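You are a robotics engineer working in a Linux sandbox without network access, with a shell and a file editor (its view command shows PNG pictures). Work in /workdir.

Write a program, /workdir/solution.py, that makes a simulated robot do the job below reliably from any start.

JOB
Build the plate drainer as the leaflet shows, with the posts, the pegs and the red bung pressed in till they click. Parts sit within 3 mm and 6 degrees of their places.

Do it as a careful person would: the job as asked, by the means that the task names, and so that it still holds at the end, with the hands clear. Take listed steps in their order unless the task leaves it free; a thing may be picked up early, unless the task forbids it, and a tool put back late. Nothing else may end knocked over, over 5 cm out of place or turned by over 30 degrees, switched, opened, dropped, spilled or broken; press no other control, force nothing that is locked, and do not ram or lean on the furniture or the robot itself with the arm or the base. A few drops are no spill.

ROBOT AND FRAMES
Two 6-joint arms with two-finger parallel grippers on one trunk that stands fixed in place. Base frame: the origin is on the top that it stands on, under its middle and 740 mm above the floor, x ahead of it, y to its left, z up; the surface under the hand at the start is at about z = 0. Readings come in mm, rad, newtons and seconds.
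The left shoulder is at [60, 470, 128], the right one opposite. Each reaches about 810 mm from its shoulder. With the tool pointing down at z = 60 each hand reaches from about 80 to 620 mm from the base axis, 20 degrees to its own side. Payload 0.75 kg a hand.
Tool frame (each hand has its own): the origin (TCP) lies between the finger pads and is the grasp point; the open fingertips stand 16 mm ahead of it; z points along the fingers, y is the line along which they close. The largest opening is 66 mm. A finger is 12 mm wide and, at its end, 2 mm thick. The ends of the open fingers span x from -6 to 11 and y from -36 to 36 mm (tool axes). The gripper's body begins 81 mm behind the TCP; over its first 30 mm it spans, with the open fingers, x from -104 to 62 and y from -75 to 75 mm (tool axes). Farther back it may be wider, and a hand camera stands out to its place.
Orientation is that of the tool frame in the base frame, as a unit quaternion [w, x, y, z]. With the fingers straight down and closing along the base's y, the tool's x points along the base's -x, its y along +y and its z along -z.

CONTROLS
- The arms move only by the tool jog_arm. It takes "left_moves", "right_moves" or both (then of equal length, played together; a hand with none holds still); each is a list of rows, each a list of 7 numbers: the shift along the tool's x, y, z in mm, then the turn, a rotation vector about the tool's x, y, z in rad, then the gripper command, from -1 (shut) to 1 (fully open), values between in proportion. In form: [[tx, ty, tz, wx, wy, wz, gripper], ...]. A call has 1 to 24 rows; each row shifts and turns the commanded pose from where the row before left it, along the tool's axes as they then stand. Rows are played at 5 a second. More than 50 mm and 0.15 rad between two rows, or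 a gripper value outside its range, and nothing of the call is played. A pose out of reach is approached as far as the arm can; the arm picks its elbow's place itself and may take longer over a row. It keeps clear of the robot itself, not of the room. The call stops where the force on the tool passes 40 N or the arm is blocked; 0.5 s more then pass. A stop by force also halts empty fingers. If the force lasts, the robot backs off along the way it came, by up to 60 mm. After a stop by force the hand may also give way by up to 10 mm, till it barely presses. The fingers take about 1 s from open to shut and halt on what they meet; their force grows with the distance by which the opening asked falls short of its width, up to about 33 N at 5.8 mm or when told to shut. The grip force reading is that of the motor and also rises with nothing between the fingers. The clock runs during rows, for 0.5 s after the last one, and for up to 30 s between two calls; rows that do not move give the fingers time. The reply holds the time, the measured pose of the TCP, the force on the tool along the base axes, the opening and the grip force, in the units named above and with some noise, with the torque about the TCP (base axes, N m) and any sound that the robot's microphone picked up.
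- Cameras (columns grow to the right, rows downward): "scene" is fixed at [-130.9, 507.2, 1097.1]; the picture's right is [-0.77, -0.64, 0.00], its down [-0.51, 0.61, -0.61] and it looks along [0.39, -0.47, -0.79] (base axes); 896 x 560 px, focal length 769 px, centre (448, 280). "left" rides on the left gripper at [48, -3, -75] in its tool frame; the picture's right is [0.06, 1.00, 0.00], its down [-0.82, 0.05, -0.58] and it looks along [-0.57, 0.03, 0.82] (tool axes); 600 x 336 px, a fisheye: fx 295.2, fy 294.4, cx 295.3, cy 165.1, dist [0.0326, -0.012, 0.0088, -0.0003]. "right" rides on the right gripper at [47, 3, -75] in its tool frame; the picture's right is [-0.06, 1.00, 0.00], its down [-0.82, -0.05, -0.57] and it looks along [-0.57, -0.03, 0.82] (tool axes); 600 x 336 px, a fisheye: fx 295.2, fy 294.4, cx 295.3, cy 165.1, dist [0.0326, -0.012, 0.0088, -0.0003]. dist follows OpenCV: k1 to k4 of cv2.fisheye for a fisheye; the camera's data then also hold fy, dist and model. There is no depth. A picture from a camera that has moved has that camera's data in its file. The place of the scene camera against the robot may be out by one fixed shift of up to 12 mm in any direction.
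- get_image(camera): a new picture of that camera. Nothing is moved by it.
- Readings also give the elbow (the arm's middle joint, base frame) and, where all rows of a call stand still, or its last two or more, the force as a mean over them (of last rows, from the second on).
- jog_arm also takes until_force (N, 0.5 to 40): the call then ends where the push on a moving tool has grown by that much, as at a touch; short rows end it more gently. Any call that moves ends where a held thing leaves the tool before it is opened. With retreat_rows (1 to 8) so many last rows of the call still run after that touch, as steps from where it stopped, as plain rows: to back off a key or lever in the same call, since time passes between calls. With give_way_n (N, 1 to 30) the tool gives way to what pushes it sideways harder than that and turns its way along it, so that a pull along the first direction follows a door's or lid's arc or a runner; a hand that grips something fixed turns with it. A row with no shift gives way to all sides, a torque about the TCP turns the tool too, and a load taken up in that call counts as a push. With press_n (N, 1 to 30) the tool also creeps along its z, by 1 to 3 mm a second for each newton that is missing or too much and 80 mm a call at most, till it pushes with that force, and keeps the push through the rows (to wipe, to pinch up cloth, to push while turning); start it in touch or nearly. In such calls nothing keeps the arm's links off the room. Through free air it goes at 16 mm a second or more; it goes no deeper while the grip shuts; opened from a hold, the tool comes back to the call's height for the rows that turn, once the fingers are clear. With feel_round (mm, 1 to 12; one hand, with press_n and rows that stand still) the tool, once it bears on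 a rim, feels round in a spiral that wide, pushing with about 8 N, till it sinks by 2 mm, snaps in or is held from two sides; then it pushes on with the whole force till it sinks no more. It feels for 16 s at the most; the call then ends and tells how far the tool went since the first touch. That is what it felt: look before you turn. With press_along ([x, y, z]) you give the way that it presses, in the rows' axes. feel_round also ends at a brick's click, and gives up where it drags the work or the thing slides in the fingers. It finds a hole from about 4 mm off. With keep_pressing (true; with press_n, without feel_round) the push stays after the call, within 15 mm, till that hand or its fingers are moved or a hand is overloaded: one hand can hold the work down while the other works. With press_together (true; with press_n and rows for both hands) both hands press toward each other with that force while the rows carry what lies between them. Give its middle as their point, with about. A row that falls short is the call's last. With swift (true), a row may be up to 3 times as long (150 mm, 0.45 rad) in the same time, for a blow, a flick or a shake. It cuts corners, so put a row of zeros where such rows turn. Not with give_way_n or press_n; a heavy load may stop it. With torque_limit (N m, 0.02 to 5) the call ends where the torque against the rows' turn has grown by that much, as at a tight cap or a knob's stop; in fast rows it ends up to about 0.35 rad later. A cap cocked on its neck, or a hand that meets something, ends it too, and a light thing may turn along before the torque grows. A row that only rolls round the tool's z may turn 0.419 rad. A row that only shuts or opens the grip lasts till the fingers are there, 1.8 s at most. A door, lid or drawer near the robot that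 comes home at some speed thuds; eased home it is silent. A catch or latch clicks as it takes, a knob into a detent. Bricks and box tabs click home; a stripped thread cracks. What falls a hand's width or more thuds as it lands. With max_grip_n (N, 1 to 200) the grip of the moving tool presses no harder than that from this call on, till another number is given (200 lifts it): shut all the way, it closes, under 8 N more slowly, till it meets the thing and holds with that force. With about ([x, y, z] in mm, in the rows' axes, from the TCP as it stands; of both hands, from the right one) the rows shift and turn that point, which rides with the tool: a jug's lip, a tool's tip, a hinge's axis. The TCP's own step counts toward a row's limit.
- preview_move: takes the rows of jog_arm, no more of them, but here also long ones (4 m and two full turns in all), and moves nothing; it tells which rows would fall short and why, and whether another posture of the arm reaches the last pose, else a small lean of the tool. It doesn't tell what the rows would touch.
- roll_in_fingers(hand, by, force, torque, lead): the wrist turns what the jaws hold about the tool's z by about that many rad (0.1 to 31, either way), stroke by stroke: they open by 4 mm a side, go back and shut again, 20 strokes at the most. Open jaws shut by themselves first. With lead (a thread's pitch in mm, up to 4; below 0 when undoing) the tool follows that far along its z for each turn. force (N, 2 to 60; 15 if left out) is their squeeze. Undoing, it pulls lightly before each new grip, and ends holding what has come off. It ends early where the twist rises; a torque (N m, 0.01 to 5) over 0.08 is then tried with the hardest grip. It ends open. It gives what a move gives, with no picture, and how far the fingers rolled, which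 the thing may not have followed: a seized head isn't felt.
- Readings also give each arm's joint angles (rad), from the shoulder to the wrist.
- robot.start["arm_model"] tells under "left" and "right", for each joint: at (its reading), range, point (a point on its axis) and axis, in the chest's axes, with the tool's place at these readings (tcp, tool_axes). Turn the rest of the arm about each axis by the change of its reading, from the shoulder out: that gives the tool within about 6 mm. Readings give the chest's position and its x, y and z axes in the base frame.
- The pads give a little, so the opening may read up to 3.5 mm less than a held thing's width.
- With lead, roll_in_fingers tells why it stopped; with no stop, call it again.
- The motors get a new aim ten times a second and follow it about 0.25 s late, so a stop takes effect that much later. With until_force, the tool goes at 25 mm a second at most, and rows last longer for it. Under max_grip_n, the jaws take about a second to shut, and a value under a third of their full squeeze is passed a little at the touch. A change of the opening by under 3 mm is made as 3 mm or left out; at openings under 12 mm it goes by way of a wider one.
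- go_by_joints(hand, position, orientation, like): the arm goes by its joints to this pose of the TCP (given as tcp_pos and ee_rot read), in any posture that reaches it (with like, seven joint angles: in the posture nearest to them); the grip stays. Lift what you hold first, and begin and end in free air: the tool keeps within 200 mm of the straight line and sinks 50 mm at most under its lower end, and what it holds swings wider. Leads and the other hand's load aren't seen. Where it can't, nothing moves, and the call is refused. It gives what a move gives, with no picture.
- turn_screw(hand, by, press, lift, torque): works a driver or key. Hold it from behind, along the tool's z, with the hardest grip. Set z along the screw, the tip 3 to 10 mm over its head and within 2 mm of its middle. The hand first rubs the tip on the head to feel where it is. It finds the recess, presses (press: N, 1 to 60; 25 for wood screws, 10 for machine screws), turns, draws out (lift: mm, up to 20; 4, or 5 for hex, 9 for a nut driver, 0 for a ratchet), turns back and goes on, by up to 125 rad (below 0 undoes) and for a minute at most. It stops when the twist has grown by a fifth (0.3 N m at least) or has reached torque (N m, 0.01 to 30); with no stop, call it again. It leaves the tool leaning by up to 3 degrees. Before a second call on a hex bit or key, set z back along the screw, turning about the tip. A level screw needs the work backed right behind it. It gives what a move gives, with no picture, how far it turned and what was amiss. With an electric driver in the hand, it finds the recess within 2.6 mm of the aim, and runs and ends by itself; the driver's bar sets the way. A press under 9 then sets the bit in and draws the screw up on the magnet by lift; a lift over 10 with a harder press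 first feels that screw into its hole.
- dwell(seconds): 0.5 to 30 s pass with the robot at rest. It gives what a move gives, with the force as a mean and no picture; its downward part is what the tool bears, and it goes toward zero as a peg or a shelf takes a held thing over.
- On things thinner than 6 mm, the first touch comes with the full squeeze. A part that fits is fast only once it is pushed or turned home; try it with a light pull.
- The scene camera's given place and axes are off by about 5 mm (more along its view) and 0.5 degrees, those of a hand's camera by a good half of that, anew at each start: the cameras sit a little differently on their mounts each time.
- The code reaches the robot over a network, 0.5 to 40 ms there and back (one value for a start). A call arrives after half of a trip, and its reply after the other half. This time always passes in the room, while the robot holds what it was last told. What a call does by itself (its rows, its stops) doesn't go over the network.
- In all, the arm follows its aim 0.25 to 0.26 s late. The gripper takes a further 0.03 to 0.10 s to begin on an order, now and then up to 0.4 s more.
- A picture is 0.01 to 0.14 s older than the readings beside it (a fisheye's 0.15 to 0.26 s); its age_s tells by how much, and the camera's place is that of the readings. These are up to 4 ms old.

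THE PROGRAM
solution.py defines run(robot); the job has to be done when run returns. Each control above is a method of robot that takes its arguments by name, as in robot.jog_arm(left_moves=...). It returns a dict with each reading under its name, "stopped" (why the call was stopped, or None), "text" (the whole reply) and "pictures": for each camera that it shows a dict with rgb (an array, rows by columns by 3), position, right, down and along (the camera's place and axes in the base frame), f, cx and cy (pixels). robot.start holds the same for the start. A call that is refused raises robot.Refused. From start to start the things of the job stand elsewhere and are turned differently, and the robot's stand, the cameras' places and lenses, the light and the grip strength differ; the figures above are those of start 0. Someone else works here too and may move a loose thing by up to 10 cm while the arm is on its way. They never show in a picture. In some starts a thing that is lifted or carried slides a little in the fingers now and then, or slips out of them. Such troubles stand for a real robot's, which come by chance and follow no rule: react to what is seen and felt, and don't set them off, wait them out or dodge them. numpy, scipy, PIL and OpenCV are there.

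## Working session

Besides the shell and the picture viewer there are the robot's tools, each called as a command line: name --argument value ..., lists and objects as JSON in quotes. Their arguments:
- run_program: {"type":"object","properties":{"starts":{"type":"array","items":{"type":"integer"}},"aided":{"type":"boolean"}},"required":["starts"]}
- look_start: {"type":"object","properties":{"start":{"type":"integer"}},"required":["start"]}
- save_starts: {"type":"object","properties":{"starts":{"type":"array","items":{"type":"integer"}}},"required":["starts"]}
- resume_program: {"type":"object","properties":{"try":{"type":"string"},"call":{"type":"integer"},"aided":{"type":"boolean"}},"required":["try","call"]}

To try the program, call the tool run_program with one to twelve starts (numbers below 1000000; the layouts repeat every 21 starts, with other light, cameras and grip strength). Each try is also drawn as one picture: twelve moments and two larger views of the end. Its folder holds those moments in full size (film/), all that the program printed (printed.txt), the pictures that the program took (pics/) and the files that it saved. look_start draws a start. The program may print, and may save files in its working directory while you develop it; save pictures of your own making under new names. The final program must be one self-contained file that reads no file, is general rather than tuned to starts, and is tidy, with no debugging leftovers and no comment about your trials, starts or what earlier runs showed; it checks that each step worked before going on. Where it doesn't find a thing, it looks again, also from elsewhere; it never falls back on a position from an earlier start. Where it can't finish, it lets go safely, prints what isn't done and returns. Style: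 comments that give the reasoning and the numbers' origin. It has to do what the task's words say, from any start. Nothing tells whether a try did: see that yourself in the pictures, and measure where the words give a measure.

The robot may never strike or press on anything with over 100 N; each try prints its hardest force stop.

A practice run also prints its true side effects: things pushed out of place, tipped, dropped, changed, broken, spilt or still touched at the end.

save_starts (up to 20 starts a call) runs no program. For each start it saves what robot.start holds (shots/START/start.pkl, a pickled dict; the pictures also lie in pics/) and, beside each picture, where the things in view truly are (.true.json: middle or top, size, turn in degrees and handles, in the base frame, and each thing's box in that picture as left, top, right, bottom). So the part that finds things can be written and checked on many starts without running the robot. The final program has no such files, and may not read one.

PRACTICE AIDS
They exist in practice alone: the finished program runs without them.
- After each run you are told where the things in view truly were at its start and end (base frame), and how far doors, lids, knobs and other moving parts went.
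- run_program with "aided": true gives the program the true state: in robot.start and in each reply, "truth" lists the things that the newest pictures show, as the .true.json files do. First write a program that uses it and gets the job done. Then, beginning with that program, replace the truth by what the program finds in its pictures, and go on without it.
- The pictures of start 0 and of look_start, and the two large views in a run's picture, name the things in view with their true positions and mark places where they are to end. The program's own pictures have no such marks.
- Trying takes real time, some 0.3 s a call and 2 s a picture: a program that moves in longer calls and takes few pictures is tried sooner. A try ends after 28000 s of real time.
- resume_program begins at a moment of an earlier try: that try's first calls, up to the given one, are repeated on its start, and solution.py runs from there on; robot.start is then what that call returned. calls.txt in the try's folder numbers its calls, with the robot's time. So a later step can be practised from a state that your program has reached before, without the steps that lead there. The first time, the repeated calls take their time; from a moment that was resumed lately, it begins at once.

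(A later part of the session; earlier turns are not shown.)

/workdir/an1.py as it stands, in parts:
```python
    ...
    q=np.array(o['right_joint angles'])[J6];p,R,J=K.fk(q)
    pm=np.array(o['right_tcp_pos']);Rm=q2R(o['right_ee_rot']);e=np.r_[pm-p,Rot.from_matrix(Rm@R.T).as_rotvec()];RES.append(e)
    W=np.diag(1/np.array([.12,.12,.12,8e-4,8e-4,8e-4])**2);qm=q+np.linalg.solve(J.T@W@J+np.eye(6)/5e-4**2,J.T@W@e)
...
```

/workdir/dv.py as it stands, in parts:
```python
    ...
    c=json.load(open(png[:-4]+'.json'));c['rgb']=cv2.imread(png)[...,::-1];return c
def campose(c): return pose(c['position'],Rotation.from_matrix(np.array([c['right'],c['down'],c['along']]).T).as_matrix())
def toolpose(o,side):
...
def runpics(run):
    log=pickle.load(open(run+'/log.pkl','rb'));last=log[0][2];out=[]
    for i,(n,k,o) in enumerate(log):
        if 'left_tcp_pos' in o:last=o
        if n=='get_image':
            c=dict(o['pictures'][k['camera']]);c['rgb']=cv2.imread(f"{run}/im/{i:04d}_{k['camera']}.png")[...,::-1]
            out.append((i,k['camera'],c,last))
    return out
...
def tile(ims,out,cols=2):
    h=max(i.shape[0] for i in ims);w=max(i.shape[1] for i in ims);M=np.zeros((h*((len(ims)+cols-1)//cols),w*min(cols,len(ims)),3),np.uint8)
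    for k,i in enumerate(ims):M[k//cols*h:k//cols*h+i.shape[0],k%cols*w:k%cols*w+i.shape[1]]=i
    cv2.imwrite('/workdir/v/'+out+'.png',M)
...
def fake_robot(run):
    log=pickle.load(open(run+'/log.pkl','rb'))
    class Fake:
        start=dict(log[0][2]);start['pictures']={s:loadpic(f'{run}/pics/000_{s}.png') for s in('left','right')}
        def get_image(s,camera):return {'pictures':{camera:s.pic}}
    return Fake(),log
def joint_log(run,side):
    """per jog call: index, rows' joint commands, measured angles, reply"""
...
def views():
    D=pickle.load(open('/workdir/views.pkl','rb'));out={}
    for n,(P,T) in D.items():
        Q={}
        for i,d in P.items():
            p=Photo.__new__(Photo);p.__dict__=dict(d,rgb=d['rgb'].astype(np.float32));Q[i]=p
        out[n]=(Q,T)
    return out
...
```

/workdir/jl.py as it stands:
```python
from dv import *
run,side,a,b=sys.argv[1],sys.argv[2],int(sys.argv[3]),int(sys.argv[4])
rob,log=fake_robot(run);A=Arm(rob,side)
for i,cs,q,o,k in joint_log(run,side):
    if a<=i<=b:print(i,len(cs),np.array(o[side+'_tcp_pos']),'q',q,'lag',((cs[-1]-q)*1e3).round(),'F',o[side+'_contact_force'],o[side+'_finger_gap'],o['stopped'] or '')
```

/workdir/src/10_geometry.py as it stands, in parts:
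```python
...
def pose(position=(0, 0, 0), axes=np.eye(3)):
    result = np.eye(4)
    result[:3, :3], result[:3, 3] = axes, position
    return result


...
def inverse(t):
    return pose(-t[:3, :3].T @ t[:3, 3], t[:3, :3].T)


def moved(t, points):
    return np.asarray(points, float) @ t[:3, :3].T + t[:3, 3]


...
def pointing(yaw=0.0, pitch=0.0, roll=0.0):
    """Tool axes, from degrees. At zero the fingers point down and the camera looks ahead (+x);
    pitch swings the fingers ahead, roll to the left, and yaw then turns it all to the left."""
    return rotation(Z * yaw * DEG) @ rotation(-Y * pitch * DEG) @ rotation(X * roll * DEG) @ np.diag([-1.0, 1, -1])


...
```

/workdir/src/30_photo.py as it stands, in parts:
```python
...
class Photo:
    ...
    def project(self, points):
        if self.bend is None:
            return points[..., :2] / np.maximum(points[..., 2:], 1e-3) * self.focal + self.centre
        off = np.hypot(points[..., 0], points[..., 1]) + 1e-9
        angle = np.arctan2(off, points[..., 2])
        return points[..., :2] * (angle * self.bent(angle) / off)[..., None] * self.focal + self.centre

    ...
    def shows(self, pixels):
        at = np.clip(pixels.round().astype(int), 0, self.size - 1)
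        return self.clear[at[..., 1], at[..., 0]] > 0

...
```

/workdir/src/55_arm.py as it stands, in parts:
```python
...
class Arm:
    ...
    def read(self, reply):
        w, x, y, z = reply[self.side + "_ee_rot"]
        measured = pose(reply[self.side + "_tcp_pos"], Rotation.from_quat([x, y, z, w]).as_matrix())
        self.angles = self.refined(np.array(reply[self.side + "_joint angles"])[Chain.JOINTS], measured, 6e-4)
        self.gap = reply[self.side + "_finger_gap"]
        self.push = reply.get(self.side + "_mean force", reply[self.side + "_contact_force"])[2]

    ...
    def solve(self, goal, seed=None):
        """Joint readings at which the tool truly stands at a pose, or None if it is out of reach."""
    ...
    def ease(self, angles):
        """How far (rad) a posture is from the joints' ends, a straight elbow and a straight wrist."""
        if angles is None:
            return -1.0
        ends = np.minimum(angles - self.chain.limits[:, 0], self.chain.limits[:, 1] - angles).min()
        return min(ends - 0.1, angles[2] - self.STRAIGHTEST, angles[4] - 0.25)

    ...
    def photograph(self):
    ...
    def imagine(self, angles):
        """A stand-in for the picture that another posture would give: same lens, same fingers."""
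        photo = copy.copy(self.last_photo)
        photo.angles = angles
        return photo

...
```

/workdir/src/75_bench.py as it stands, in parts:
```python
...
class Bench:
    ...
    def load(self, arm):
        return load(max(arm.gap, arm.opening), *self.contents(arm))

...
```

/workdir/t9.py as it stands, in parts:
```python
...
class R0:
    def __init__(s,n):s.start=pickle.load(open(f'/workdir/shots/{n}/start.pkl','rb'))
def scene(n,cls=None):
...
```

```bash
cd /workdir && cat > an11.py <<'E'
from dv import *
# creep of the right arm while it is at rest
for run in ('runs/011_start21','runs/011_start0'):
    rob,log=fake_robot(run);A=Arm(rob,'right');J={j[0]:j for j in joint_log(run,'right')}
    last=None;k=0
    for i,(n,kk,o) in enumerate(log):
        if i in J:last=J[i];t0=o['clock'];shown=False;continue
        if last and n=='jog_arm' and not shown:
            A.read(o);shown=True;k+=1
            if k<14:print(i,'rows',len(last[1]),'dt %.1f'%(o['clock']-t0),'lag',((last[1][-1]-last[2])*1e3).round(),'creep',((A.angles-last[2])*1e3).round(1))
E
python3 an11.py; grep -n "" runs/003_start0/printed.txt | head -5; ls runs/003_start0 runs/004_start0 runs/005_start0; head -60 e2.py
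```

```text
13 rows 18 dt 2.6 lag [-0. -4.  4. -4. -4.  5.] creep [-0.1 -0.9  1.5 -0.  -0.4 -0. ]
35 rows 4 dt 4.4 lag [  6. -38.  38.   8. -24.  -8.] creep [ 0.5 -1.8  2.1  0.2 -0.1  0.1]
67 rows 5 dt 4.5 lag [ -3. -25.  -1.   1.  -0.  -5.] creep [-0.9 -2.6 -1.8  0.2  0.2 -0.1]
78 rows 10 dt 4.9 lag [  3. -14.  -7.   1.  -0.  -2.] creep [ 0.  -2.8  3.1  1.3 -1.3 -0.1]
111 rows 5 dt 6.9 lag [ -4. -20.  -7.   0.  -0.  -2.] creep [-1.  -3.  -4.4  0.4  2.  -0.3]
123 rows 11 dt 5.1 lag [ 3.  7. -4. -4.  2.  4.] creep [ 0.4  1.1  2.6  0.  -1.2 -0. ]
142 rows 5 dt 6.3 lag [  1. -16. -11.  -6.   4.   1.] creep [-0.2 -3.3 -3.6 -0.   1.3  0.1]
153 rows 13 dt 4.6 lag [ 5.  1. -2. -1.  2.  8.] creep [-0.5  1.1  1.9  1.1  0.7  0.1]
230 rows 5 dt 5.6 lag [  2. -21.  -9.  -8.   7.   2.] creep [ 0.1 -2.8 -2.4 -0.6  0.5 -0. ]
240 rows 14 dt 4.0 lag [ 6. 16. -3.  1. -9. -7.] creep [ 0.7  2.9  0.7  1.  -0.2 -0.4]
260 rows 5 dt 4.2 lag [ -2. -20.  -2.  -6.  -2.  -4.] creep [ 0.2 -1.6 -2.8 -0.7  2.3 -1.5]
274 rows 16 dt 3.9 lag [ 3. 11. -3. -1. -4. -2.] creep [ 0.6  1.1  1.7  0.2 -0.1  0.2]
349 rows 5 dt 4.9 lag [ -3. -22.  -1.  -8.  -1.  -3.] creep [-0.6 -2.6 -2.   0.2  0.6 -0.3]
13 rows 6 dt 2.6 lag [ 10.  -4. -11. -12.   3.   4.] creep [-0.  -0.6 -1.3 -0.7  0.7 -0. ]
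35 rows 8 dt 4.5 lag [ 3.  6. -9. -5.  4.  8.] creep [ 0.1  1.  -1.8  0.1  0.1  0.1]
54 rows 5 dt 6.1 lag [  6. -22.  -9.  -8.   4.   3.] creep [ 1.  -3.5 -2.1 -0.2  0.6 -0.4]
64 rows 12 dt 3.8 lag [ 2.  1. -2. -9. -8. -2.] creep [ 0.4  1.4 -2.3 -1.2  0.3  0.2]
88 rows 5 dt 5.5 lag [  1. -20.  -7.  -9.   1.   2.] creep [-0.6 -2.  -3.   0.2  0.1 -0.1]
99 rows 21 dt 4.0 lag [-2. -6.  8.  2. -8. -6.] creep [ 0.   3.  -4.3  0.   1.6  0. ]
145 rows 5 dt 4.4 lag [  3. -31.   6.  -1.  -6.  -5.] creep [ 0.3 -3.4  0.2  0.   0.1 -0.1]
155 rows 19 dt 7.3 lag [ 2.  0.  1. -1. -8. -0.] creep [-0.3  2.1 -4.1  0.2  1.9 -0. ]
189 rows 5 dt 7.7 lag [ -0. -27.   2.   5.  -6.  -3.] creep [ 0.4 -3.2 -3.3 -0.2  0.7  0.2]
199 rows 18 dt 3.4 lag [ 2. -3. -2. -5. -4.  6.] creep [-0.   0.3 -1.2  0.4 -0.3 -0. ]
222 rows 5 dt 4.5 lag [  0. -25.  -7.  -9.   3.   5.] creep [ 0.1 -2.6 -2.9 -0.2  1.7  0.1]
232 rows 5 dt 4.0 lag [ 2.  6. -9. -5.  2.  2.] creep [ 0.1  1.1 -3.1  0.   2.   0.1]
266 rows 5 dt 5.6 lag [ -1. -11. -11.  -4.   5.  -3.] creep [-0.  -1.6 -3.3 -0.4  0.9  1.6]
1:/workdir/runs/003_start0 3.13.15 (main, Aug  5 2026, 12:25:43) [GCC 15.3.0] ['Refused', '__class__', '__delattr__', '__dict__', '__dir__', '__doc__', '__eq__', '__firstlineno__', '__format__', '__ge__', '__getattr__', '__getattribute__', '__getstate__', '__gt__', '__hash__', '__init__', '__init_subclass__', '__le__', '__lt__', '__module__', '__ne__', '__new__', '__reduce__', '__reduce_ex__', '__repr__', '__setattr__', '__sizeof__', '__static_attributes__', '__str__', '__subclasshook__', '__weakref__', '_answer', '_n', 'start']
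2:left move [250 300 260] err [ 0.5 -3.   0.3] [-0.2 -0.3  0. ] f [ 4.1 -4.6  3. ] None t 1.8
3:clock: 1.8
4:left_tcp_pos: [250.5, 297.0, 260.3]
5:left_ee_rot: [0.003, 0.0, 1.0, -0.002]
runs/003_start0:
calls.txt
film
film.png
pics
printed.txt
solution.py

runs/004_start0:
calls.txt
film
film.png
pics
printed.txt
solution.py

runs/005_start0:
calls.txt
film
film.png
im
log.pkl
pics
printed.txt
solution.py
import os
def run(robot):
    robot=Rec(robot)
    np.set_printoptions(suppress=True,linewidth=200,precision=2)
    try: go(robot)
    finally: robot.save()
def go(robot):
    n=int(os.getcwd().split('start')[-1])
    L,R=Arm(robot,'left'),Arm(robot,'right')
    L.follow([L.solve(pose((250,280,260),pointing(-40)))])
    p=[(380,-220,170),(440,-80,170)][n//3]
    R.follow([R.solve(pose(p,pointing(40,10)))]);print(R.angles)
    for j in [(0,3),(1,4),(2,5)][n%3]:
        st=[1,2.5,1.5,1.2,1.2,1.5][j]*1e-3
        for sg in(1,-1):
            for k in range(22):
                c=R.command.copy();c[j]+=sg*st
                R.play([c]*3)
        c=R.command.copy();c[j]+=0.05;R.play([c]);R.play([c]*2);R.play([c]*2);R.play([c]*10)
```

```bash
cd /workdir && python3 jl.py runs/008_start1 right 1 60 | cut -c1-130 | awk '{ $2=""; print }' | head -60
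```

```text
2  [ 378.4 -219.3 168.2] q [ 0.67 0.06 1.71 0. 1.2 -0.04] lag [ -4. -12. 1. 8. -1. -10.] F [7.3, 5.6, 0.7] 66.1
3  [ 378.6 -219.1 168.3] q [ 0.67 0.06 1.71 0. 1.2 -0.04] lag [ -4. -9. 0. 8. 1. -10.] F [6.4, 5.4, 0.6] 66.1
4  [ 378.5 -219.1 168.3] q [ 0.67 0.06 1.71 0. 1.2 -0.03] lag [ -5. -6. -0. 9. 1. -10.] F [5.5, 5.5, 0.8] 66.1
5  [ 378.3 -219.3 168.4] q [ 0.67 0.06 1.71 0. 1.2 -0.03] lag [ -4. -3. 0. 9. -1. -10.] F [-1.2, 0.2, -2.2] 66.1
6  [ 378.4 -219.3 168.4] q [ 0.67 0.06 1.71 0. 1.2 -0.03] lag [ -4. -1. 0. 9. -1. -10.] F [-0.2, -0.9, -1.5] 66.1
7  [ 378.4 -219.3 168.4] q [ 0.67 0.06 1.71 0. 1.2 -0.03] lag [ -4. 2. 0. 9. -1. -10.] F [-0.2, 0.8, 1.7] 66.1
8  [ 378.9 -219. 168.4] q [ 0.67 0.06 1.71 0. 1.2 -0.03] lag [ -4. 4. -0. 9. 3. -10.] F [1.3, 0.8, 3.0] 66.1
9  [ 378.8 -219.1 168.3] q [ 0.67 0.06 1.71 0. 1.2 -0.05] lag [-4. 7. -0. 9. 3. -0.] F [-1.7, -1.0, 0.3] 66.1
10  [ 378.7 -219.2 167.5] q [ 0.67 0.06 1.71 0. 1.2 -0.05] lag [-4. 7. -0. 8. 2. 0.] F [-2.6, -1.0, 0.9] 66.1
11  [ 378.7 -219.3 167.2] q [ 0.67 0.06 1.71 0. 1.2 -0.04] lag [-4. 9. -1. 8. 3. -7.] F [-0.5, -0.3, 1.7] 66.1
12  [ 379. -219.1 165.6] q [ 0.67 0.07 1.71 0. 1.2 -0.04] lag [-4. 7. -0. 9. 3. -8.] F [-3.1, -2.5, 0.0] 66.1
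13  [ 379.4 -218.9 165.1] q [ 0.67 0.07 1.71 0. 1.2 -0.04] lag [-4. 9. -0. 9. 5. -8.] F [-1.1, -1.1, 3.0] 66.1
14  [ 378.7 -219.4 162.8] q [ 0.67 0.07 1.71 0. 1.2 -0.04] lag [-4. 6. -0. 9. -1. -8.] F [-3.1, -3.2, 0.4] 66.1
15  [ 378.7 -219.4 162.3] q [ 0.67 0.07 1.71 0. 1.2 -0.04] lag [-4. 7. -0. 9. -1. -8.] F [-1.6, -2.3, 0.9] 66.1
16  [ 378.8 -219.2 162. ] q [ 0.67 0.07 1.71 0. 1.2 -0.04] lag [-4. 9. -1. 9. 1. -8.] F [-2.0, -0.4, 1.8] 66.1
17  [ 379.3 -218.8 161.6] q [ 0.67 0.07 1.71 0. 1.2 -0.04] lag [-4. 11. -2. 9. 4. -8.] F [0.5, -0.4, 1.9] 66.1
18  [ 378.7 -219.4 158.9] q [ 0.67 0.08 1.71 0. 1.2 -0.04] lag [-4. 7. -2. 9. -1. -8.] F [-4.3, -2.2, -0.1] 66.1
19  [ 378.7 -219.4 158.8] q [ 0.67 0.08 1.71 0. 1.2 -0.04] lag [-4. 10. -2. 9. -1. -8.] F [-3.1, -2.0, 0.7] 66.1
20  [ 379.2 -219.3 158.2] q [ 0.67 0.08 1.71 -0. 1.2 -0.04] lag [-4. 11. -2. 10. 2. -7.] F [-0.7, -0.2, 3.4] 66.1
21  [ 379.1 -219.3 157.9] q [ 0.67 0.08 1.71 0. 1.2 -0.04] lag [-3. 13. -3. 9. 3. -7.] F [-0.2, -0.5, 2.4] 66.1
22  [ 379. -219.3 154.1] q [ 0.67 0.09 1.71 0. 1.2 -0.04] lag [-3. 5. -2. 9. -1. -8.] F [-3.6, -3.1, -1.0] 66.1
23  [ 379.1 -219.2 154.1] q [ 0.67 0.09 1.71 0. 1.2 -0.04] lag [-3. 8. -1. 9. -0. -8.] F [-1.4, -1.6, 0.2] 66.1
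24  [ 379.1 -219.2 153.9] q [ 0.67 0.09 1.71 0. 1.2 -0.04] lag [-3. 10. -2. 9. -0. -8.] F [-1.3, -1.0, 1.9] 66.1
25  [ 379.1 -219.3 153.8] q [ 0.67 0.09 1.71 0. 1.2 -0.04] lag [-3. 7. -2. 9. -0. -7.] F [-1.9, -1.6, 0.7] 66.1
26  [ 379.1 -219.3 153.7] q [ 0.67 0.09 1.71 0. 1.2 -0.04] lag [-3. 5. -2. 9. -0. -7.] F [-2.0, -2.2, -0.3] 66.1
27  [ 379. -219.4 153.7] q [ 0.67 0.09 1.71 0. 1.2 -0.04] lag [-3. 2. -2. 9. -1. -7.] F [0.3, 0.7, 0.1] 66.1
28  [ 379. -219.4 153.6] q [ 0.67 0.09 1.71 0. 1.2 -0.04] lag [-3. -1. -2. 9. -1. -7.] F [-1.3, 1.1, -1.6] 66.1
29  [ 379.4 -219.1 153.7] q [ 0.67 0.09 1.71 0. 1.2 -0.04] lag [-3. -3. -2. 9. 3. -7.] F [4.3, 3.8, 1.1] 66.1
30  [ 379.3 -219.1 153.7] q [ 0.67 0.09 1.71 0. 1.2 -0.04] lag [-3. -5. -3. 9. 3. -8.] F [3.8, 2.5, 0.0] 66.1
31  [ 379.3 -219.2 153.7] q [ 0.67 0.09 1.71 0. 1.2 -0.04] lag [-3. -8. -3. 9. 3. -7.] F [2.4, 1.8, -1.0] 66.1
32  [ 378.8 -219.6 153.8] q [ 0.67 0.09 1.71 0. 1.2 -0.04] lag [ -3. -10. -2. 9. -1. -7.] F [1.9, 0.2, -2.3] 66.1
33  [ 379.1 -219.4 153.9] q [ 0.67 0.09 1.71 0. 1.2 -0.04] lag [ -3. -12. -3. 9. 1. -7.] F [5.5, 5.1, -0.8] 66.1
34  [ 379.1 -219.4 154.2] q [ 0.67 0.09 1.71 0. 1.2 -0.04] lag [ -3. -14. -3. 9. 1. -7.] F [2.9, 2.3, -2.6] 66.1
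35  [ 378.7 -219.6 154.4] q [ 0.67 0.09 1.71 0. 1.2 -0.04] lag [ -3. -16. -2. 9. -2. -7.] F [1.5, 1.5, -3.9] 66.1
36  [ 379.2 -219.2 156.6] q [ 0.67 0.09 1.71 0. 1.2 -0.04] lag [ -3. -13. -2. 8. 3. -7.] F [6.3, 4.8, 0.2] 66.1
37  [ 379.2 -219.2 156.9] q [ 0.67 0.09 1.71 0. 1.2 -0.04] lag [ -3. -15. -2. 8. 3. -7.] F [4.2, 3.3, -2.1] 66.1
38  [ 379.1 -219.2 157.1] q [ 0.67 0.08 1.71 0. 1.2 -0.04] lag [ -3. -17. -2. 8. 1. -7.] F [3.0, 2.5, -3.9] 66.1
39  [ 378.6 -219.5 157.2] q [ 0.67 0.08 1.71 0. 1.2 -0.04] lag [ -3. -19. -2. 8. -2. -7.] F [1.1, 2.5, -4.3] 66.1
40  [ 378.9 -219.4 159. ] q [ 0.67 0.08 1.71 0. 1.2 -0.04] lag [ -3. -18. -1. 8. -1. -7.] F [4.7, 3.0, -1.3] 66.1
41  [ 379. -219.6 160. ] q [ 0.66 0.08 1.71 0. 1.2 -0.04] lag [ -2. -19. -0. 8. -1. -7.] F [3.4, 2.8, -2.4] 66.1
42  [ 379. -219.5 160.3] q [ 0.67 0.08 1.71 0. 1.2 -0.04] lag [ -2. -20. -1. 8. -1. -7.] F [4.5, 2.5, -3.2] 66.1
43  [ 379.2 -219.2 164.6] q [ 0.67 0.07 1.71 0. 1.2 -0.04] lag [ -3. -12. -1. 8. 3. -7.] F [7.2, 6.8, 1.5] 66.1
44  [ 379.2 -219.2 164.7] q [ 0.67 0.07 1.71 0. 1.2 -0.04] lag [ -3. -14. -2. 8. 4. -7.] F [4.1, 3.5, -1.7] 66.1
45  [ 378.9 -219.5 164.8] q [ 0.67 0.07 1.71 0. 1.2 -0.04] lag [ -3. -17. -1. 8. 1. -7.] F [3.3, 2.4, -1.5] 66.1
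46  [ 378.9 -219.5 166.4] q [ 0.67 0.06 1.71 0. 1.2 -0.04] lag [ -3. -16. -0. 8. 1. -7.] F [4.5, 3.3, -1.3] 66.1
47  [ 379.6 -219.1 155.7] q [ 0.67 0.09 1.71 0. 1.2 -0.04] lag [-3. 8. -0. 9. 1. -7.] F [-0.5, -1.0, 2.1] 66.1
48  [ 379.6 -219.2 155.4] q [ 0.67 0.09 1.71 0. 1.2 -0.04] lag [-3. 8. -1. 9. 1. -7.] F [-1.0, -0.8, 2.1] 66.1
49  [ 379.6 -219.2 155.2] q [ 0.67 0.09 1.71 0. 1.2 -0.04] lag [-3. 7. -0. 9. 1. -7.] F [-1.3, -0.5, 2.7] 66.1
50  [ 379.3 -219.2 155. ] q [ 0.67 0.09 1.71 0. 1.2 -0.04] lag [-3. 7. -2. 9. 1. -7.] F [-1.3, -1.4, 2.1] 66.1
51  [ 379.3 -219.2 154.8] q [ 0.67 0.09 1.71 0. 1.2 -0.04] lag [-3. 7. -2. 9. 2. -7.] F [-0.9, -0.5, 1.4] 66.1
52  [ 379.3 -219.3 154.7] q [ 0.67 0.09 1.71 0. 1.2 -0.04] lag [-3. 7. -2. 9. 3. -7.] F [-1.3, -0.8, 1.9] 66.1
53  [ 379.3 -219.3 154.5] q [ 0.67 0.09 1.71 0. 1.2 -0.04] lag [-3. 7. -2. 9. 5. -7.] F [-0.9, -0.5, 1.2] 66.1
54  [ 379.5 -219.3 154. ] q [ 0.67 0.09 1.71 0. 1.2 -0.04] lag [-3. 5. -2. 9. 6. -7.] F [-4.5, -2.4, -0.8] 66.1
55  [ 379.5 -219.2 154. ] q [ 0.67 0.09 1.71 0. 1.2 -0.04] lag [-3. 5. -2. 9. 7. -7.] F [-3.7, -2.4, -0.9] 66.1
56  [ 379.4 -219.3 153.8] q [ 0.67 0.09 1.71 0. 1.2 -0.04] lag [-3. 5. -2. 9. 8. -7.] F [1.0, -0.1, 0.3] 66.1
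57  [ 379.4 -219.3 153.7] q [ 0.67 0.09 1.71 0. 1.2 -0.04] lag [-3. 4. -1. 9. 8. -7.] F [-1.8, -0.8, 0.8] 66.1
58  [ 379.3 -219.4 153.6] q [ 0.67 0.09 1.71 0. 1.2 -0.04] lag [-3. 4. -2. 9. 9. -7.] F [-1.2, -0.8, -0.1] 66.1
59  [ 379.3 -219.4 153.5] q [ 0.67 0.09 1.71 0. 1.2 -0.04] lag [-3. 4. -2. 9. 10. -7.] F [-1.3, -1.0, 0.4] 66.1
60  [ 377.2 -220.9 152.2] q [ 0.67 0.1 1.71 0. 1.22 -0.04] lag [-3. 1. -2. 9. -2. -7.] F [-4.6, -3.2, -1.9] 66.1
```

```bash
cd /workdir && cat > an12.py <<'E'
from dv import *
D=pickle.load(open('fr.pkl','rb'))
for j in range(6):
    print('joint',j)
    for run,R in D.items():
        A=[];b=[];sh=[]
        for r in R:
            d=r['q'][j]-r['q0'][j]
            if abs(d)<2e-3 or r['F'][2]>6.5 or abs(r['c']-r['c0']).max()<1e-4:continue
            cs=np.vstack([r['c0'],r['cs']])[:,j];df=np.diff(cs);df=df[abs(df)>1e-4]
            if not len(df):continue
            w=np.sign(df[-1]) if r['n']>3 else np.sign(d)
            l=r['lev'][j] if j in(1,2,4) else 0
            A.append([1,l,w,w*abs(l)]);b.append((r['c'][j]-r['q'][j])*1e3);sh.append(r['n']<=3)
        A=np.array(A);b=np.array(b);sh=np.array(sh);w=np.ones(len(b))
        for _ in range(6):
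            c=np.linalg.lstsq(A*w[:,None],b*w,rcond=None)[0];e=b-A@c;w=1/np.sqrt(1+(e/6)**2)
        ec=np.clip(e,-12,12)
        print('  ',run[9:],len(b),c.round(1),'lev %.2f..%.2f'%(A[:,1].min(),A[:,1].max()),'sd short %.1f long %.1f'%(ec[sh].std(),ec[~sh].std()),'ac',[round(np.corrcoef(ec[k:],ec[:-k])[0,1],2) for k in(1,2,4)])
E
python3 an12.py
```

```text
joint 0
   start0 72 [1.2 0.  1.  0. ] lev 0.00..0.00 sd short 2.3 long 4.0 ac [np.float64(0.58), np.float64(0.37), np.float64(0.19)]
   start14 73 [3.  0.  1.6 0. ] lev 0.00..0.00 sd short 3.2 long 5.3 ac [np.float64(0.38), np.float64(0.14), np.float64(0.01)]
   start21 88 [0.7 0.  1.8 0. ] lev 0.00..0.00 sd short 2.3 long 3.3 ac [np.float64(0.37), np.float64(0.2), np.float64(0.02)]
   start22 68 [-2.   0.   2.7  0. ] lev 0.00..0.00 sd short 2.6 long 3.5 ac [np.float64(0.28), np.float64(0.06), np.float64(-0.32)]
   start35 84 [4.4 0.  0.1 0. ] lev 0.00..0.00 sd short 5.3 long 6.7 ac [np.float64(0.8), np.float64(0.73), np.float64(0.67)]
   start43 63 [-0.2  0.   1.7  0. ] lev 0.00..0.00 sd short 2.8 long 3.3 ac [np.float64(0.45), np.float64(0.24), np.float64(0.24)]
joint 1
   start0 127 [ 12.4 -20.6  -0.1  11.5] lev 0.53..1.45 sd short 3.5 long 2.5 ac [np.float64(0.54), np.float64(0.36), np.float64(0.18)]
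   start14 153 [ 13.9 -16.2   0.   11. ] lev 0.46..1.50 sd short 3.8 long 4.0 ac [np.float64(0.31), np.float64(0.16), np.float64(-0.02)]
   start21 159 [  9.6 -16.3  -3.   13.9] lev 0.61..1.54 sd short 3.8 long 6.5 ac [np.float64(0.4), np.float64(0.32), np.float64(0.02)]
   start22 112 [ 30.2 -36.4   6.3   5.8] lev 0.63..1.54 sd short 4.4 long 5.8 ac [np.float64(0.5), np.float64(0.29), np.float64(0.03)]
   start35 144 [ 52.4 -49.5  -1.5  12.2] lev 0.62..1.61 sd short 6.2 long 7.8 ac [np.float64(0.67), np.float64(0.5), np.float64(0.29)]
   start43 123 [  8.9 -20.6   0.3  11.3] lev 0.37..1.40 sd short 3.1 long 3.2 ac [np.float64(0.26), np.float64(0.19), np.float64(0.02)]
joint 2
   start0 162 [-48.2  70.4  21.2 -20.9] lev 0.51..0.84 sd short 5.0 long 4.9 ac [np.float64(0.57), np.float64(0.42), np.float64(0.34)]
   start14 210 [-4.  -0.5 10.1 -5.4] lev 0.34..0.86 sd short 5.2 long 5.9 ac [np.float64(0.37), np.float64(0.23), np.float64(0.09)]
   start21 186 [  6.9 -11.2   8.2  -2.8] lev 0.64..0.90 sd short 5.0 long 7.8 ac [np.float64(0.3), np.float64(0.17), np.float64(0.07)]
   start22 127 [-30.3  50.7   3.4   1.2] lev 0.65..0.92 sd short 7.6 long 8.8 ac [np.float64(0.65), np.float64(0.52), np.float64(0.36)]
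   start35 179 [-284.5  354.     7.2    3. ] lev 0.67..0.91 sd short 7.9 long 9.5 ac [np.float64(0.61), np.float64(0.46), np.float64(0.22)]
   start43 147 [-67.6  99.6  20.7 -19.9] lev 0.53..0.80 sd short 4.5 long 6.3 ac [np.float64(0.55), np.float64(0.43), np.float64(0.47)]
joint 3
   start0 104 [-4.8  0.   2.2  0. ] lev 0.00..0.00 sd short 5.0 long 5.9 ac [np.float64(0.67), np.float64(0.53), np.float64(0.37)]
   start14 127 [-6.   0.   1.6  0. ] lev 0.00..0.00 sd short 6.7 long 7.6 ac [np.float64(0.76), np.float64(0.56), np.float64(0.26)]
   start21 173 [-2.8  0.   1.4  0. ] lev 0.00..0.00 sd short 4.3 long 5.7 ac [np.float64(0.57), np.float64(0.33), np.float64(0.13)]
   start22 93 [-1.   0.   1.2  0. ] lev 0.00..0.00 sd short 3.4 long 5.8 ac [np.float64(0.55), np.float64(0.28), np.float64(-0.03)]
   start35 146 [-4.   0.   1.3  0. ] lev 0.00..0.00 sd short 7.7 long 8.1 ac [np.float64(0.81), np.float64(0.65), np.float64(0.54)]
   start43 77 [-6.9  0.   2.4  0. ] lev 0.00..0.00 sd short 5.0 long 6.3 ac [np.float64(0.71), np.float64(0.57), np.float64(0.3)]
joint 4
   start0 171 [  -2.8 -101.1    2.2    5. ] lev -0.05..0.10 sd short 4.0 long 3.9 ac [np.float64(0.26), np.float64(0.23), np.float64(0.16)]
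   start14 220 [ -0.4   6.2   3.2 -11.4] lev -0.11..0.11 sd short 4.3 long 4.8 ac [np.float64(0.25), np.float64(-0.08), np.float64(-0.0)]
   start21 193 [ -3.   17.4   3.3 -15. ] lev -0.08..0.11 sd short 4.4 long 6.3 ac [np.float64(0.23), np.float64(0.09), np.float64(0.01)]
   start22 135 [ -7.5 -30.7   0.5  28.7] lev -0.09..0.16 sd short 4.9 long 7.1 ac [np.float64(0.33), np.float64(0.27), np.float64(0.14)]
   start35 177 [  14.9 -219.     5.7  -10.3] lev -0.07..0.14 sd short 8.7 long 8.0 ac [np.float64(0.79), np.float64(0.7), np.float64(0.58)]
   start43 156 [ -3.4 -96.4   1.3  33. ] lev -0.09..0.05 sd short 4.9 long 4.8 ac [np.float64(0.45), np.float64(0.32), np.float64(0.23)]
joint 5
   start0 105 [1.9 0.  1.8 0. ] lev 0.00..0.00 sd short 4.3 long 5.4 ac [np.float64(0.46), np.float64(0.36), np.float64(0.11)]
   start14 148 [1.4 0.  2.3 0. ] lev 0.00..0.00 sd short 4.8 long 6.6 ac [np.float64(0.63), np.float64(0.41), np.float64(0.1)]
   start21 175 [-1.3  0.   1.3  0. ] lev 0.00..0.00 sd short 4.7 long 4.7 ac [np.float64(0.26), np.float64(0.01), np.float64(0.04)]
   start22 114 [-1.5  0.   2.2  0. ] lev 0.00..0.00 sd short 4.9 long 4.5 ac [np.float64(0.35), np.float64(0.1), np.float64(-0.14)]
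   start35 171 [-0.8  0.   1.3  0. ] lev 0.00..0.00 sd short 7.9 long 6.3 ac [np.float64(0.77), np.float64(0.61), np.float64(0.49)]
   start43 101 [2.3 0.  2.2 0. ] lev 0.00..0.00 sd short 4.2 long 4.4 ac [np.float64(0.41), np.float64(0.36), np.float64(0.18)]
```

```bash
cd /workdir && cat > m1.py <<'E'
from dv import *
ims=[]
for n in (2,5,7,9,12,15,17,19):
    for s in('left','right'):
        im=cv2.imread(f'shots/{n}/pics/000_{s}.png');im=cv2.resize(im,(450,252),interpolation=cv2.INTER_AREA);cv2.putText(im,f'{n} {s}',(3,14),0,.5,(0,255,255));ims.append(im)
tile(ims,'a',4)
for n in range(0,20,2):
    o=pickle.load(open(f'shots/{n}/start.pkl','rb'));print(n,o['left_tcp_pos'],o['right_tcp_pos'],np.array(o['pictures']['scene']['position']),np.array(o['pictures']['scene']['along']))
E
python3 m1.py
```

```text
0 [341.3, 87.4, 212.0] [296.2, -191.9, 299.8] [-130.9  507.2 1097.1] [ 0.39 -0.47 -0.79]
2 [340.0, 92.1, 248.5] [387.3, -304.9, 238.2] [-110.7  568.7 1129.2] [ 0.34 -0.47 -0.81]
4 [345.9, 68.8, 212.5] [313.9, -161.3, 252.6] [ 33.9 360.8 909.8] [ 0.34 -0.39 -0.86]
6 [344.3, 76.0, 212.1] [377.7, -239.9, 213.9] [-364.6  499.6  438. ] [ 0.73 -0.55 -0.41]
8 [342.2, 84.2, 248.0] [431.1, -322.1, 239.2] [-199.2  606.7  411.1] [ 0.6  -0.7  -0.38]
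10 [287.5, 19.0, 212.0] [390.3, -308.8, 253.8] [-664.4 1430.6 1298.3] [ 0.46 -0.69 -0.56]
12 [343.2, 78.3, 212.2] [314.1, -276.5, 334.8] [-150.6  396.5  692.7] [ 0.54 -0.54 -0.65]
14 [343.9, 75.4, 212.0] [356.4, -216.6, 213.4] [-214.7  365.9  681.2] [ 0.61 -0.47 -0.64]
16 [340.9, 89.4, 212.1] [296.7, -191.3, 266.9] [-116.6  434.4  728.3] [ 0.53 -0.51 -0.67]
18 [288.5, 5.1, 211.5] [416.0, -372.0, 249.6] [-46.4 376.9 802.8] [ 0.4  -0.53 -0.75]
```

View /workdir/v/a.png

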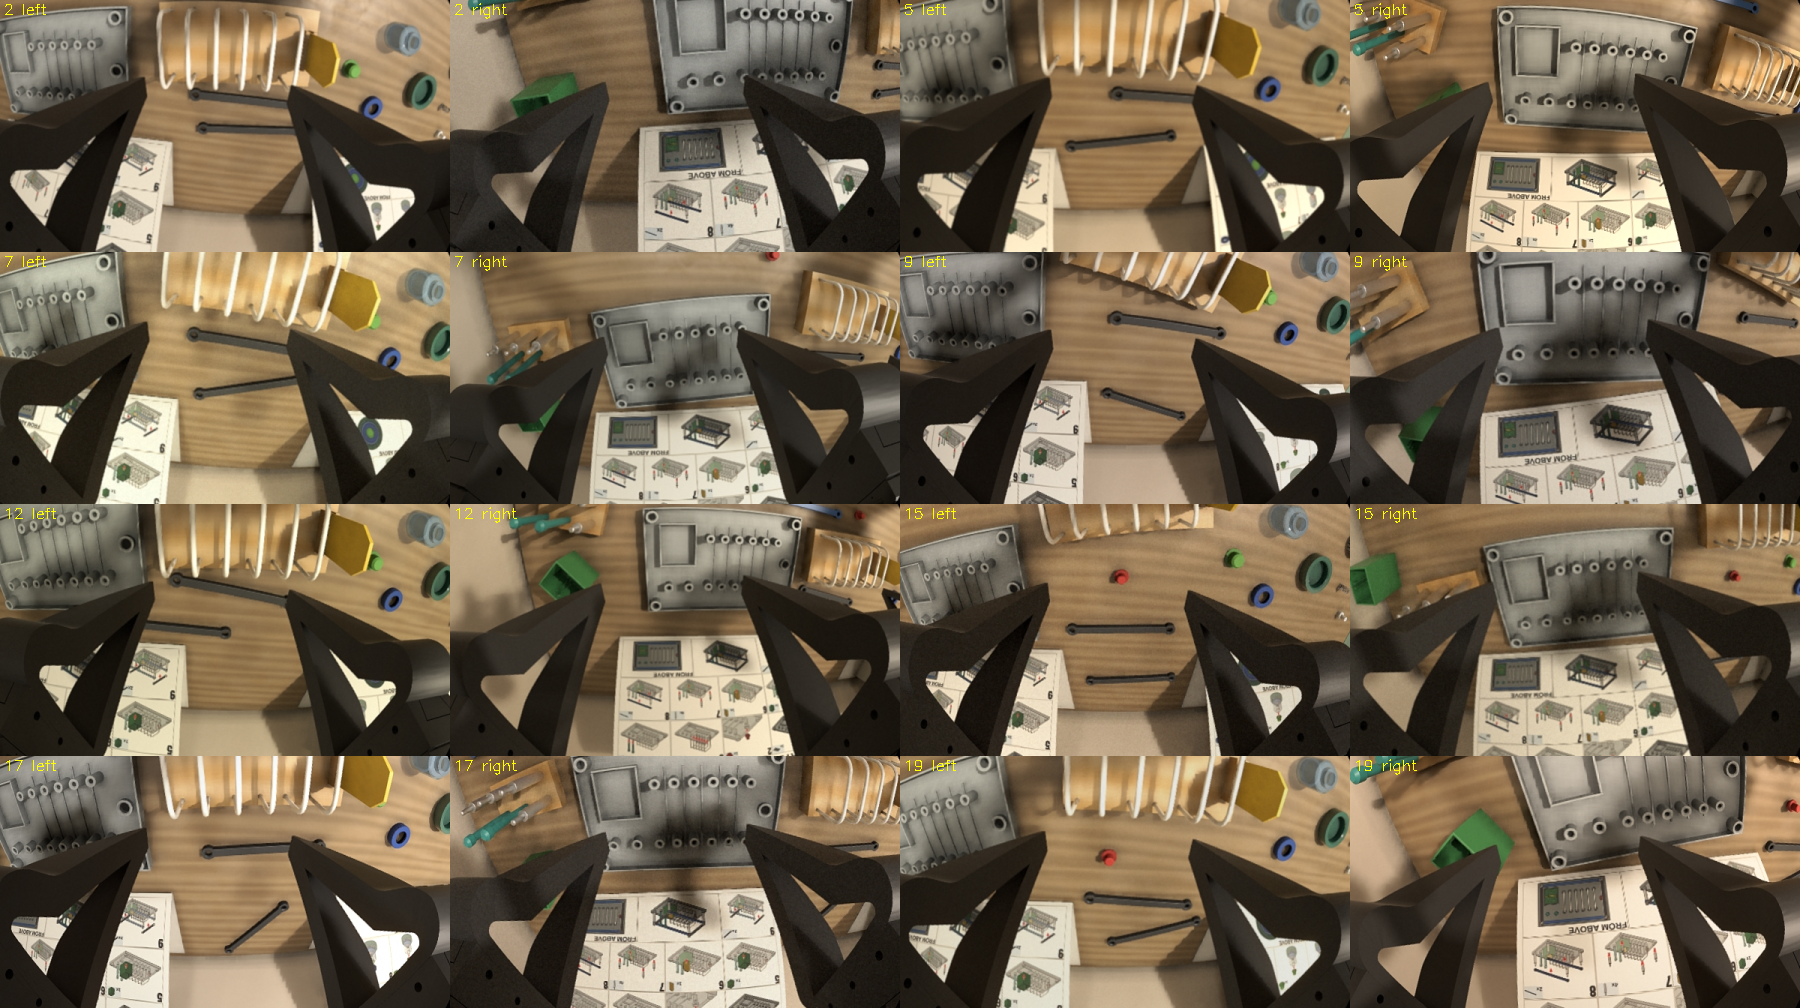

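```bash
cd /workdir && cat > m2.py <<'E'
from dv import *
V=views();print({n:len(v[0]) for n,v in V.items()});Q,T=V[list(V)[0]];print(T if not hasattr(T,'keys') else list(T))
ims=[]
for i,p in Q.items():
    im=cv2.resize(np.clip(p.rgb,0,255).astype(np.uint8)[...,::-1],(360,202),interpolation=cv2.INTER_AREA);cv2.putText(im,f'{i} z={p.cam[2,3]:.0f}',(3,14),0,.5,(0,255,255));ims.append(im)
tile(ims,'a',5)
E
python3 m2.py
```

```text
{0: 42, 1: 40, 14: 41}
['drainer base', 'plate hoop', 'spoon caddy', 'caddy divider', 'long rail', 'short rail', 'drain bung', 'corner post']
```

View /workdir/v/a.png

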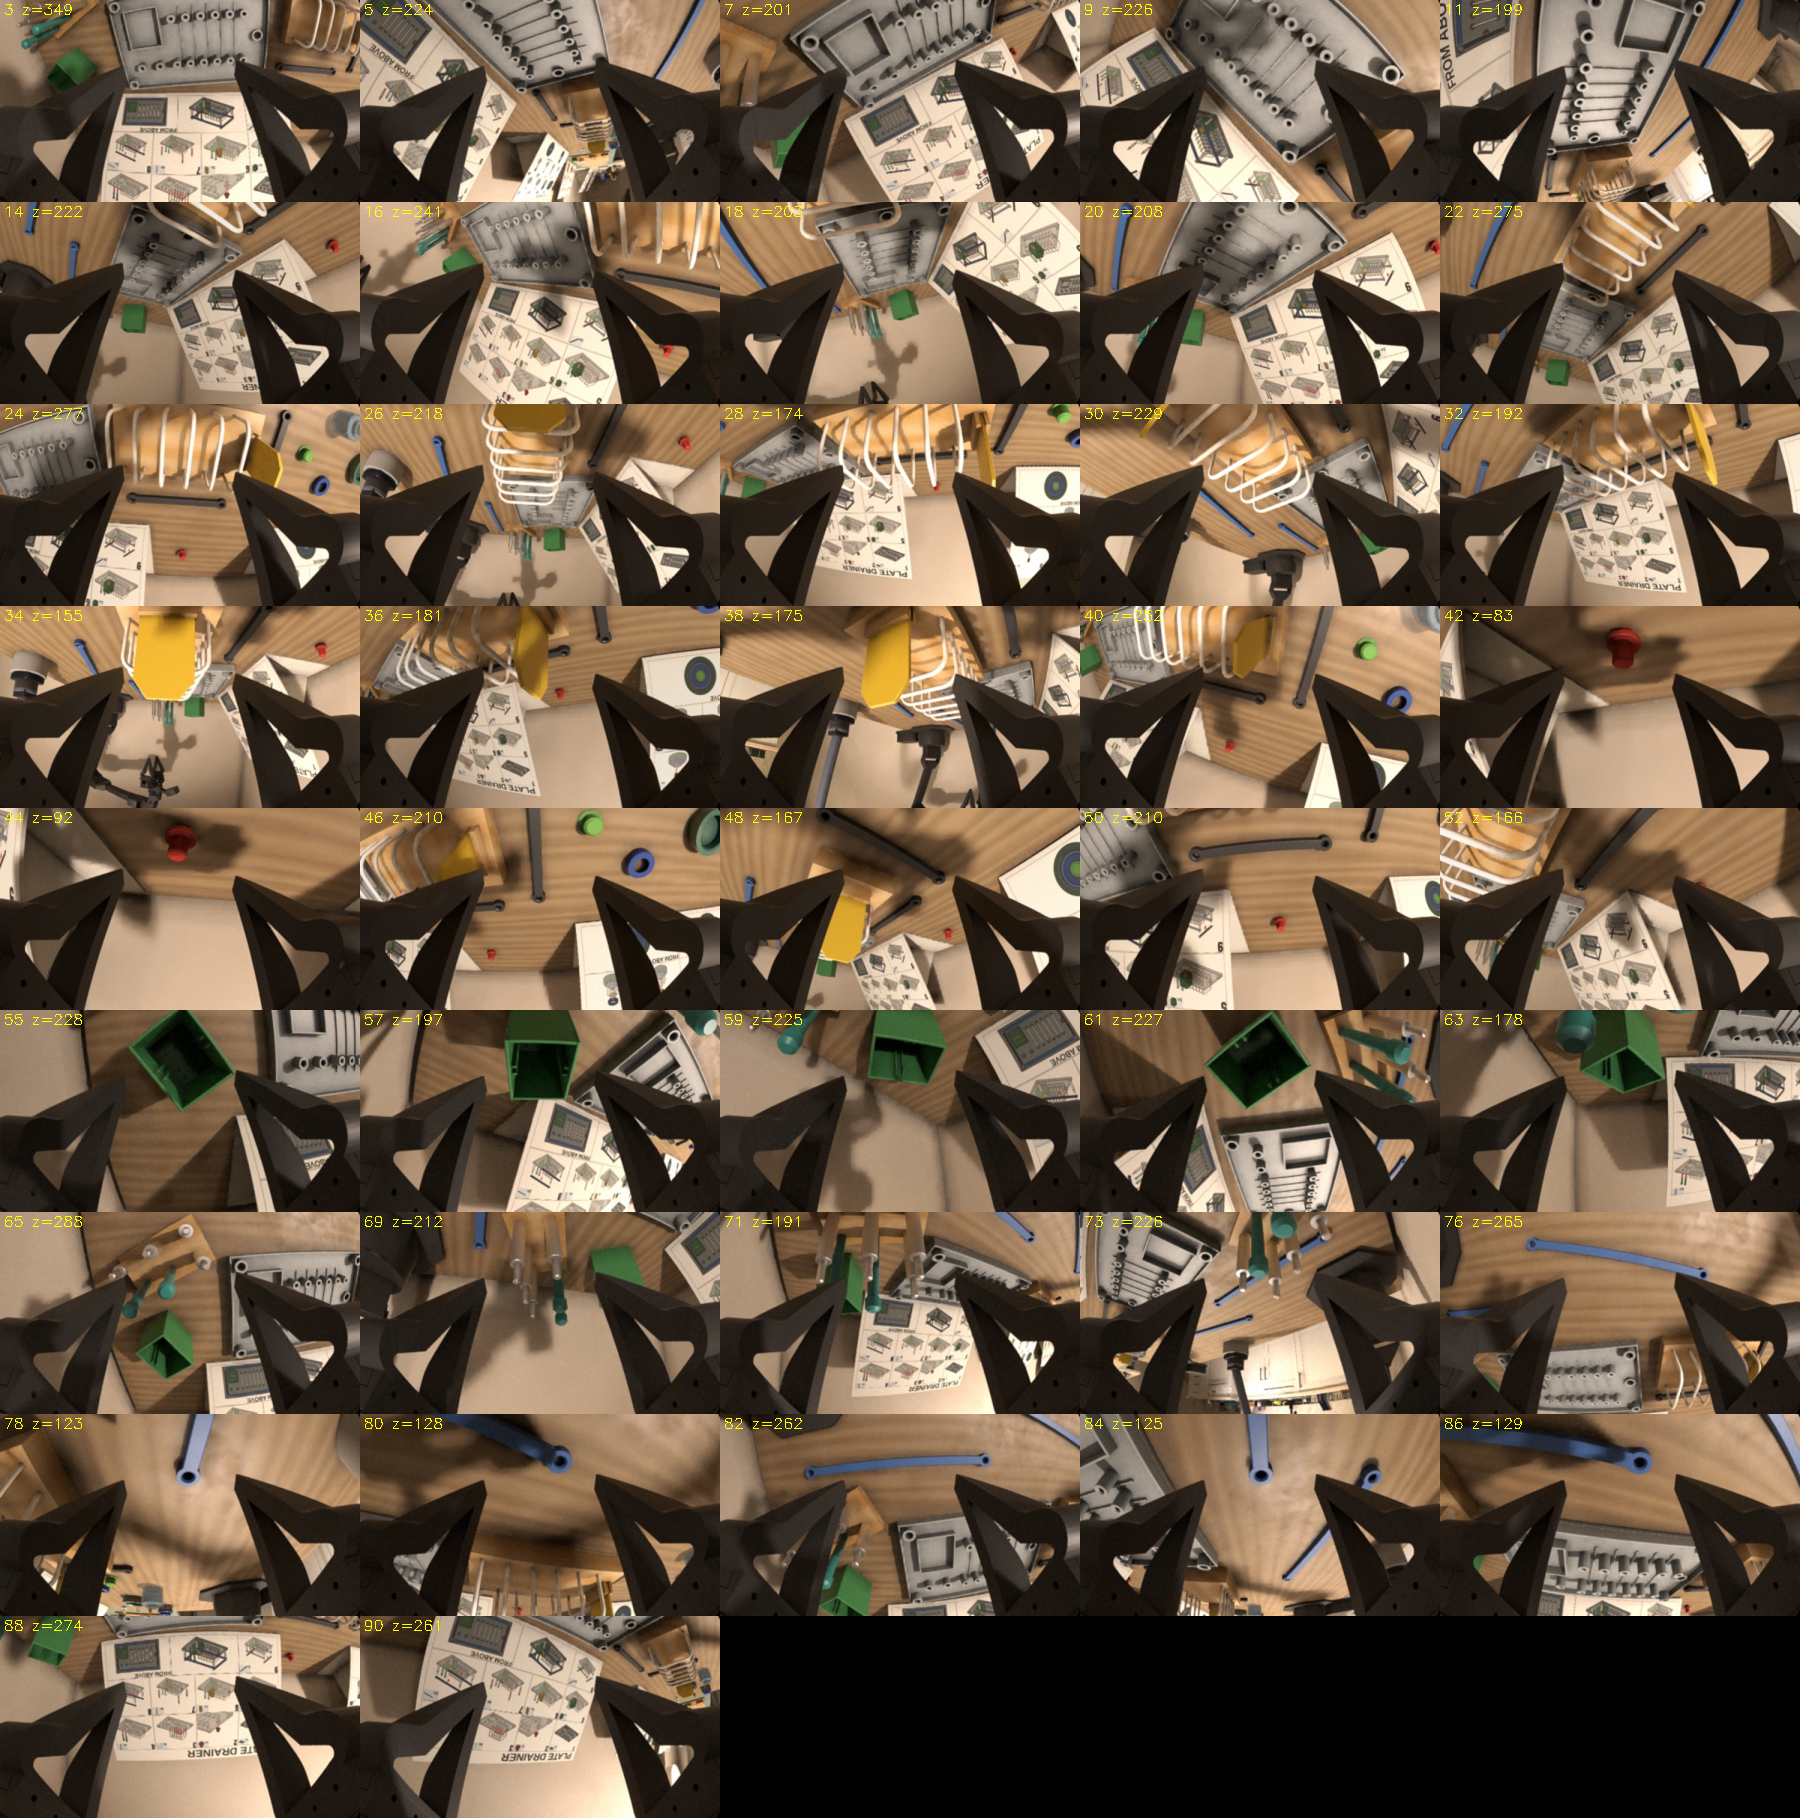

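```bash
cd /workdir && cat > m3.py <<'E'
from dv import *
class R_:
    start=pickle.load(open('shots/0/start.pkl','rb'))
    def get_image(s,camera):return {'pictures':s.start['pictures']}
rob=R_();A={s:Arm(rob,s) for s in('left','right')}
for a in A.values():a.photograph()
P={'right':[((200,-240,290),(10,-22)),((290,-240,310),(5,0)),((350,-250,330),(0,24)),((300,-350,310),(-60,8)),((250,-130,300),(70,0))],
   'left':[((200,160,270),(-10,-20)),((280,140,280),(-5,2)),((350,150,330),(0,24)),((300,290,310),(40,10)),((260,100,300),(-75,5))]}
gx,gy=np.meshgrid(np.arange(760,0,-4.),np.arange(600,-660,-4.),indexing='ij');G=np.dstack([gx,gy,0*gx]);ims=[]
for s in P:
    a=A[s];tot=0
    for p,o in P[s]:
        q=a.solve(pose(p,pointing(*o)));print(s,p,o,q,a.ease(q))
        if q is None:continue
        ph=a.imagine(q);c=moved(inverse(ph.camera),G);m=ph.shows(ph.project(c))&(c[...,2]>0);tot=tot+m
        ims.append(np.dstack([m*200]*3).astype(np.uint8))
    ims.append(np.dstack([tot*60]*3).astype(np.uint8))
for im in ims:
    for x,y in((0,0),(400,-200),(60,470),(60,-470)):cv2.circle(im,((600-y)//4,(760-x)//4),3,(0,0,255),-1)
    im[0]=im[:,0]=(0,255,0)
tile([ims[i] for i in range(len(ims))],'a',6)
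E
python3 m3.py
```

```text
right (200, -240, 290) (10, -22) [ 0.85 -0.11  1.54  0.26  2.01  0.75] 0.09359629354839435
right (290, -240, 310) (5, 0) [ 0.79 -0.08  1.39  0.    1.83  0.7 ] 0.2649673371506983
right (350, -250, 330) (0, 24) [ 0.81 -0.15  1.45 -0.3   1.54  0.77] 0.5575735836085282
right (300, -350, 310) (-60, 8) [ 0.57 -0.27  1.59 -0.14  1.83  1.58] 0.27303477912443885
right (250, -130, 300) (70, 0) [ 1.06  0.14  1.15 -0.    1.85 -0.16] 0.246774956743638
left (200, 160, 270) (-10, -20) [1.   0.09 1.37 0.27 1.92 0.89] 0.17773988065568033
left (280, 140, 280) (-5, 2) [ 1.    0.13  1.23 -0.03  1.76  0.9 ] 0.3406015702834221
left (350, 150, 330) (0, 24) [ 0.99  0.13  1.12 -0.35  1.65  0.92] 0.45073388092360134
left (300, 290, 310) (40, 10) [ 0.76 -0.19  1.51 -0.18  1.79  1.41] 0.30640607788314067
left (260, 100, 300) (-75, 5) [ 1.07  0.2   1.08  0.02  1.79 -0.24] 0.31317523345563203
```

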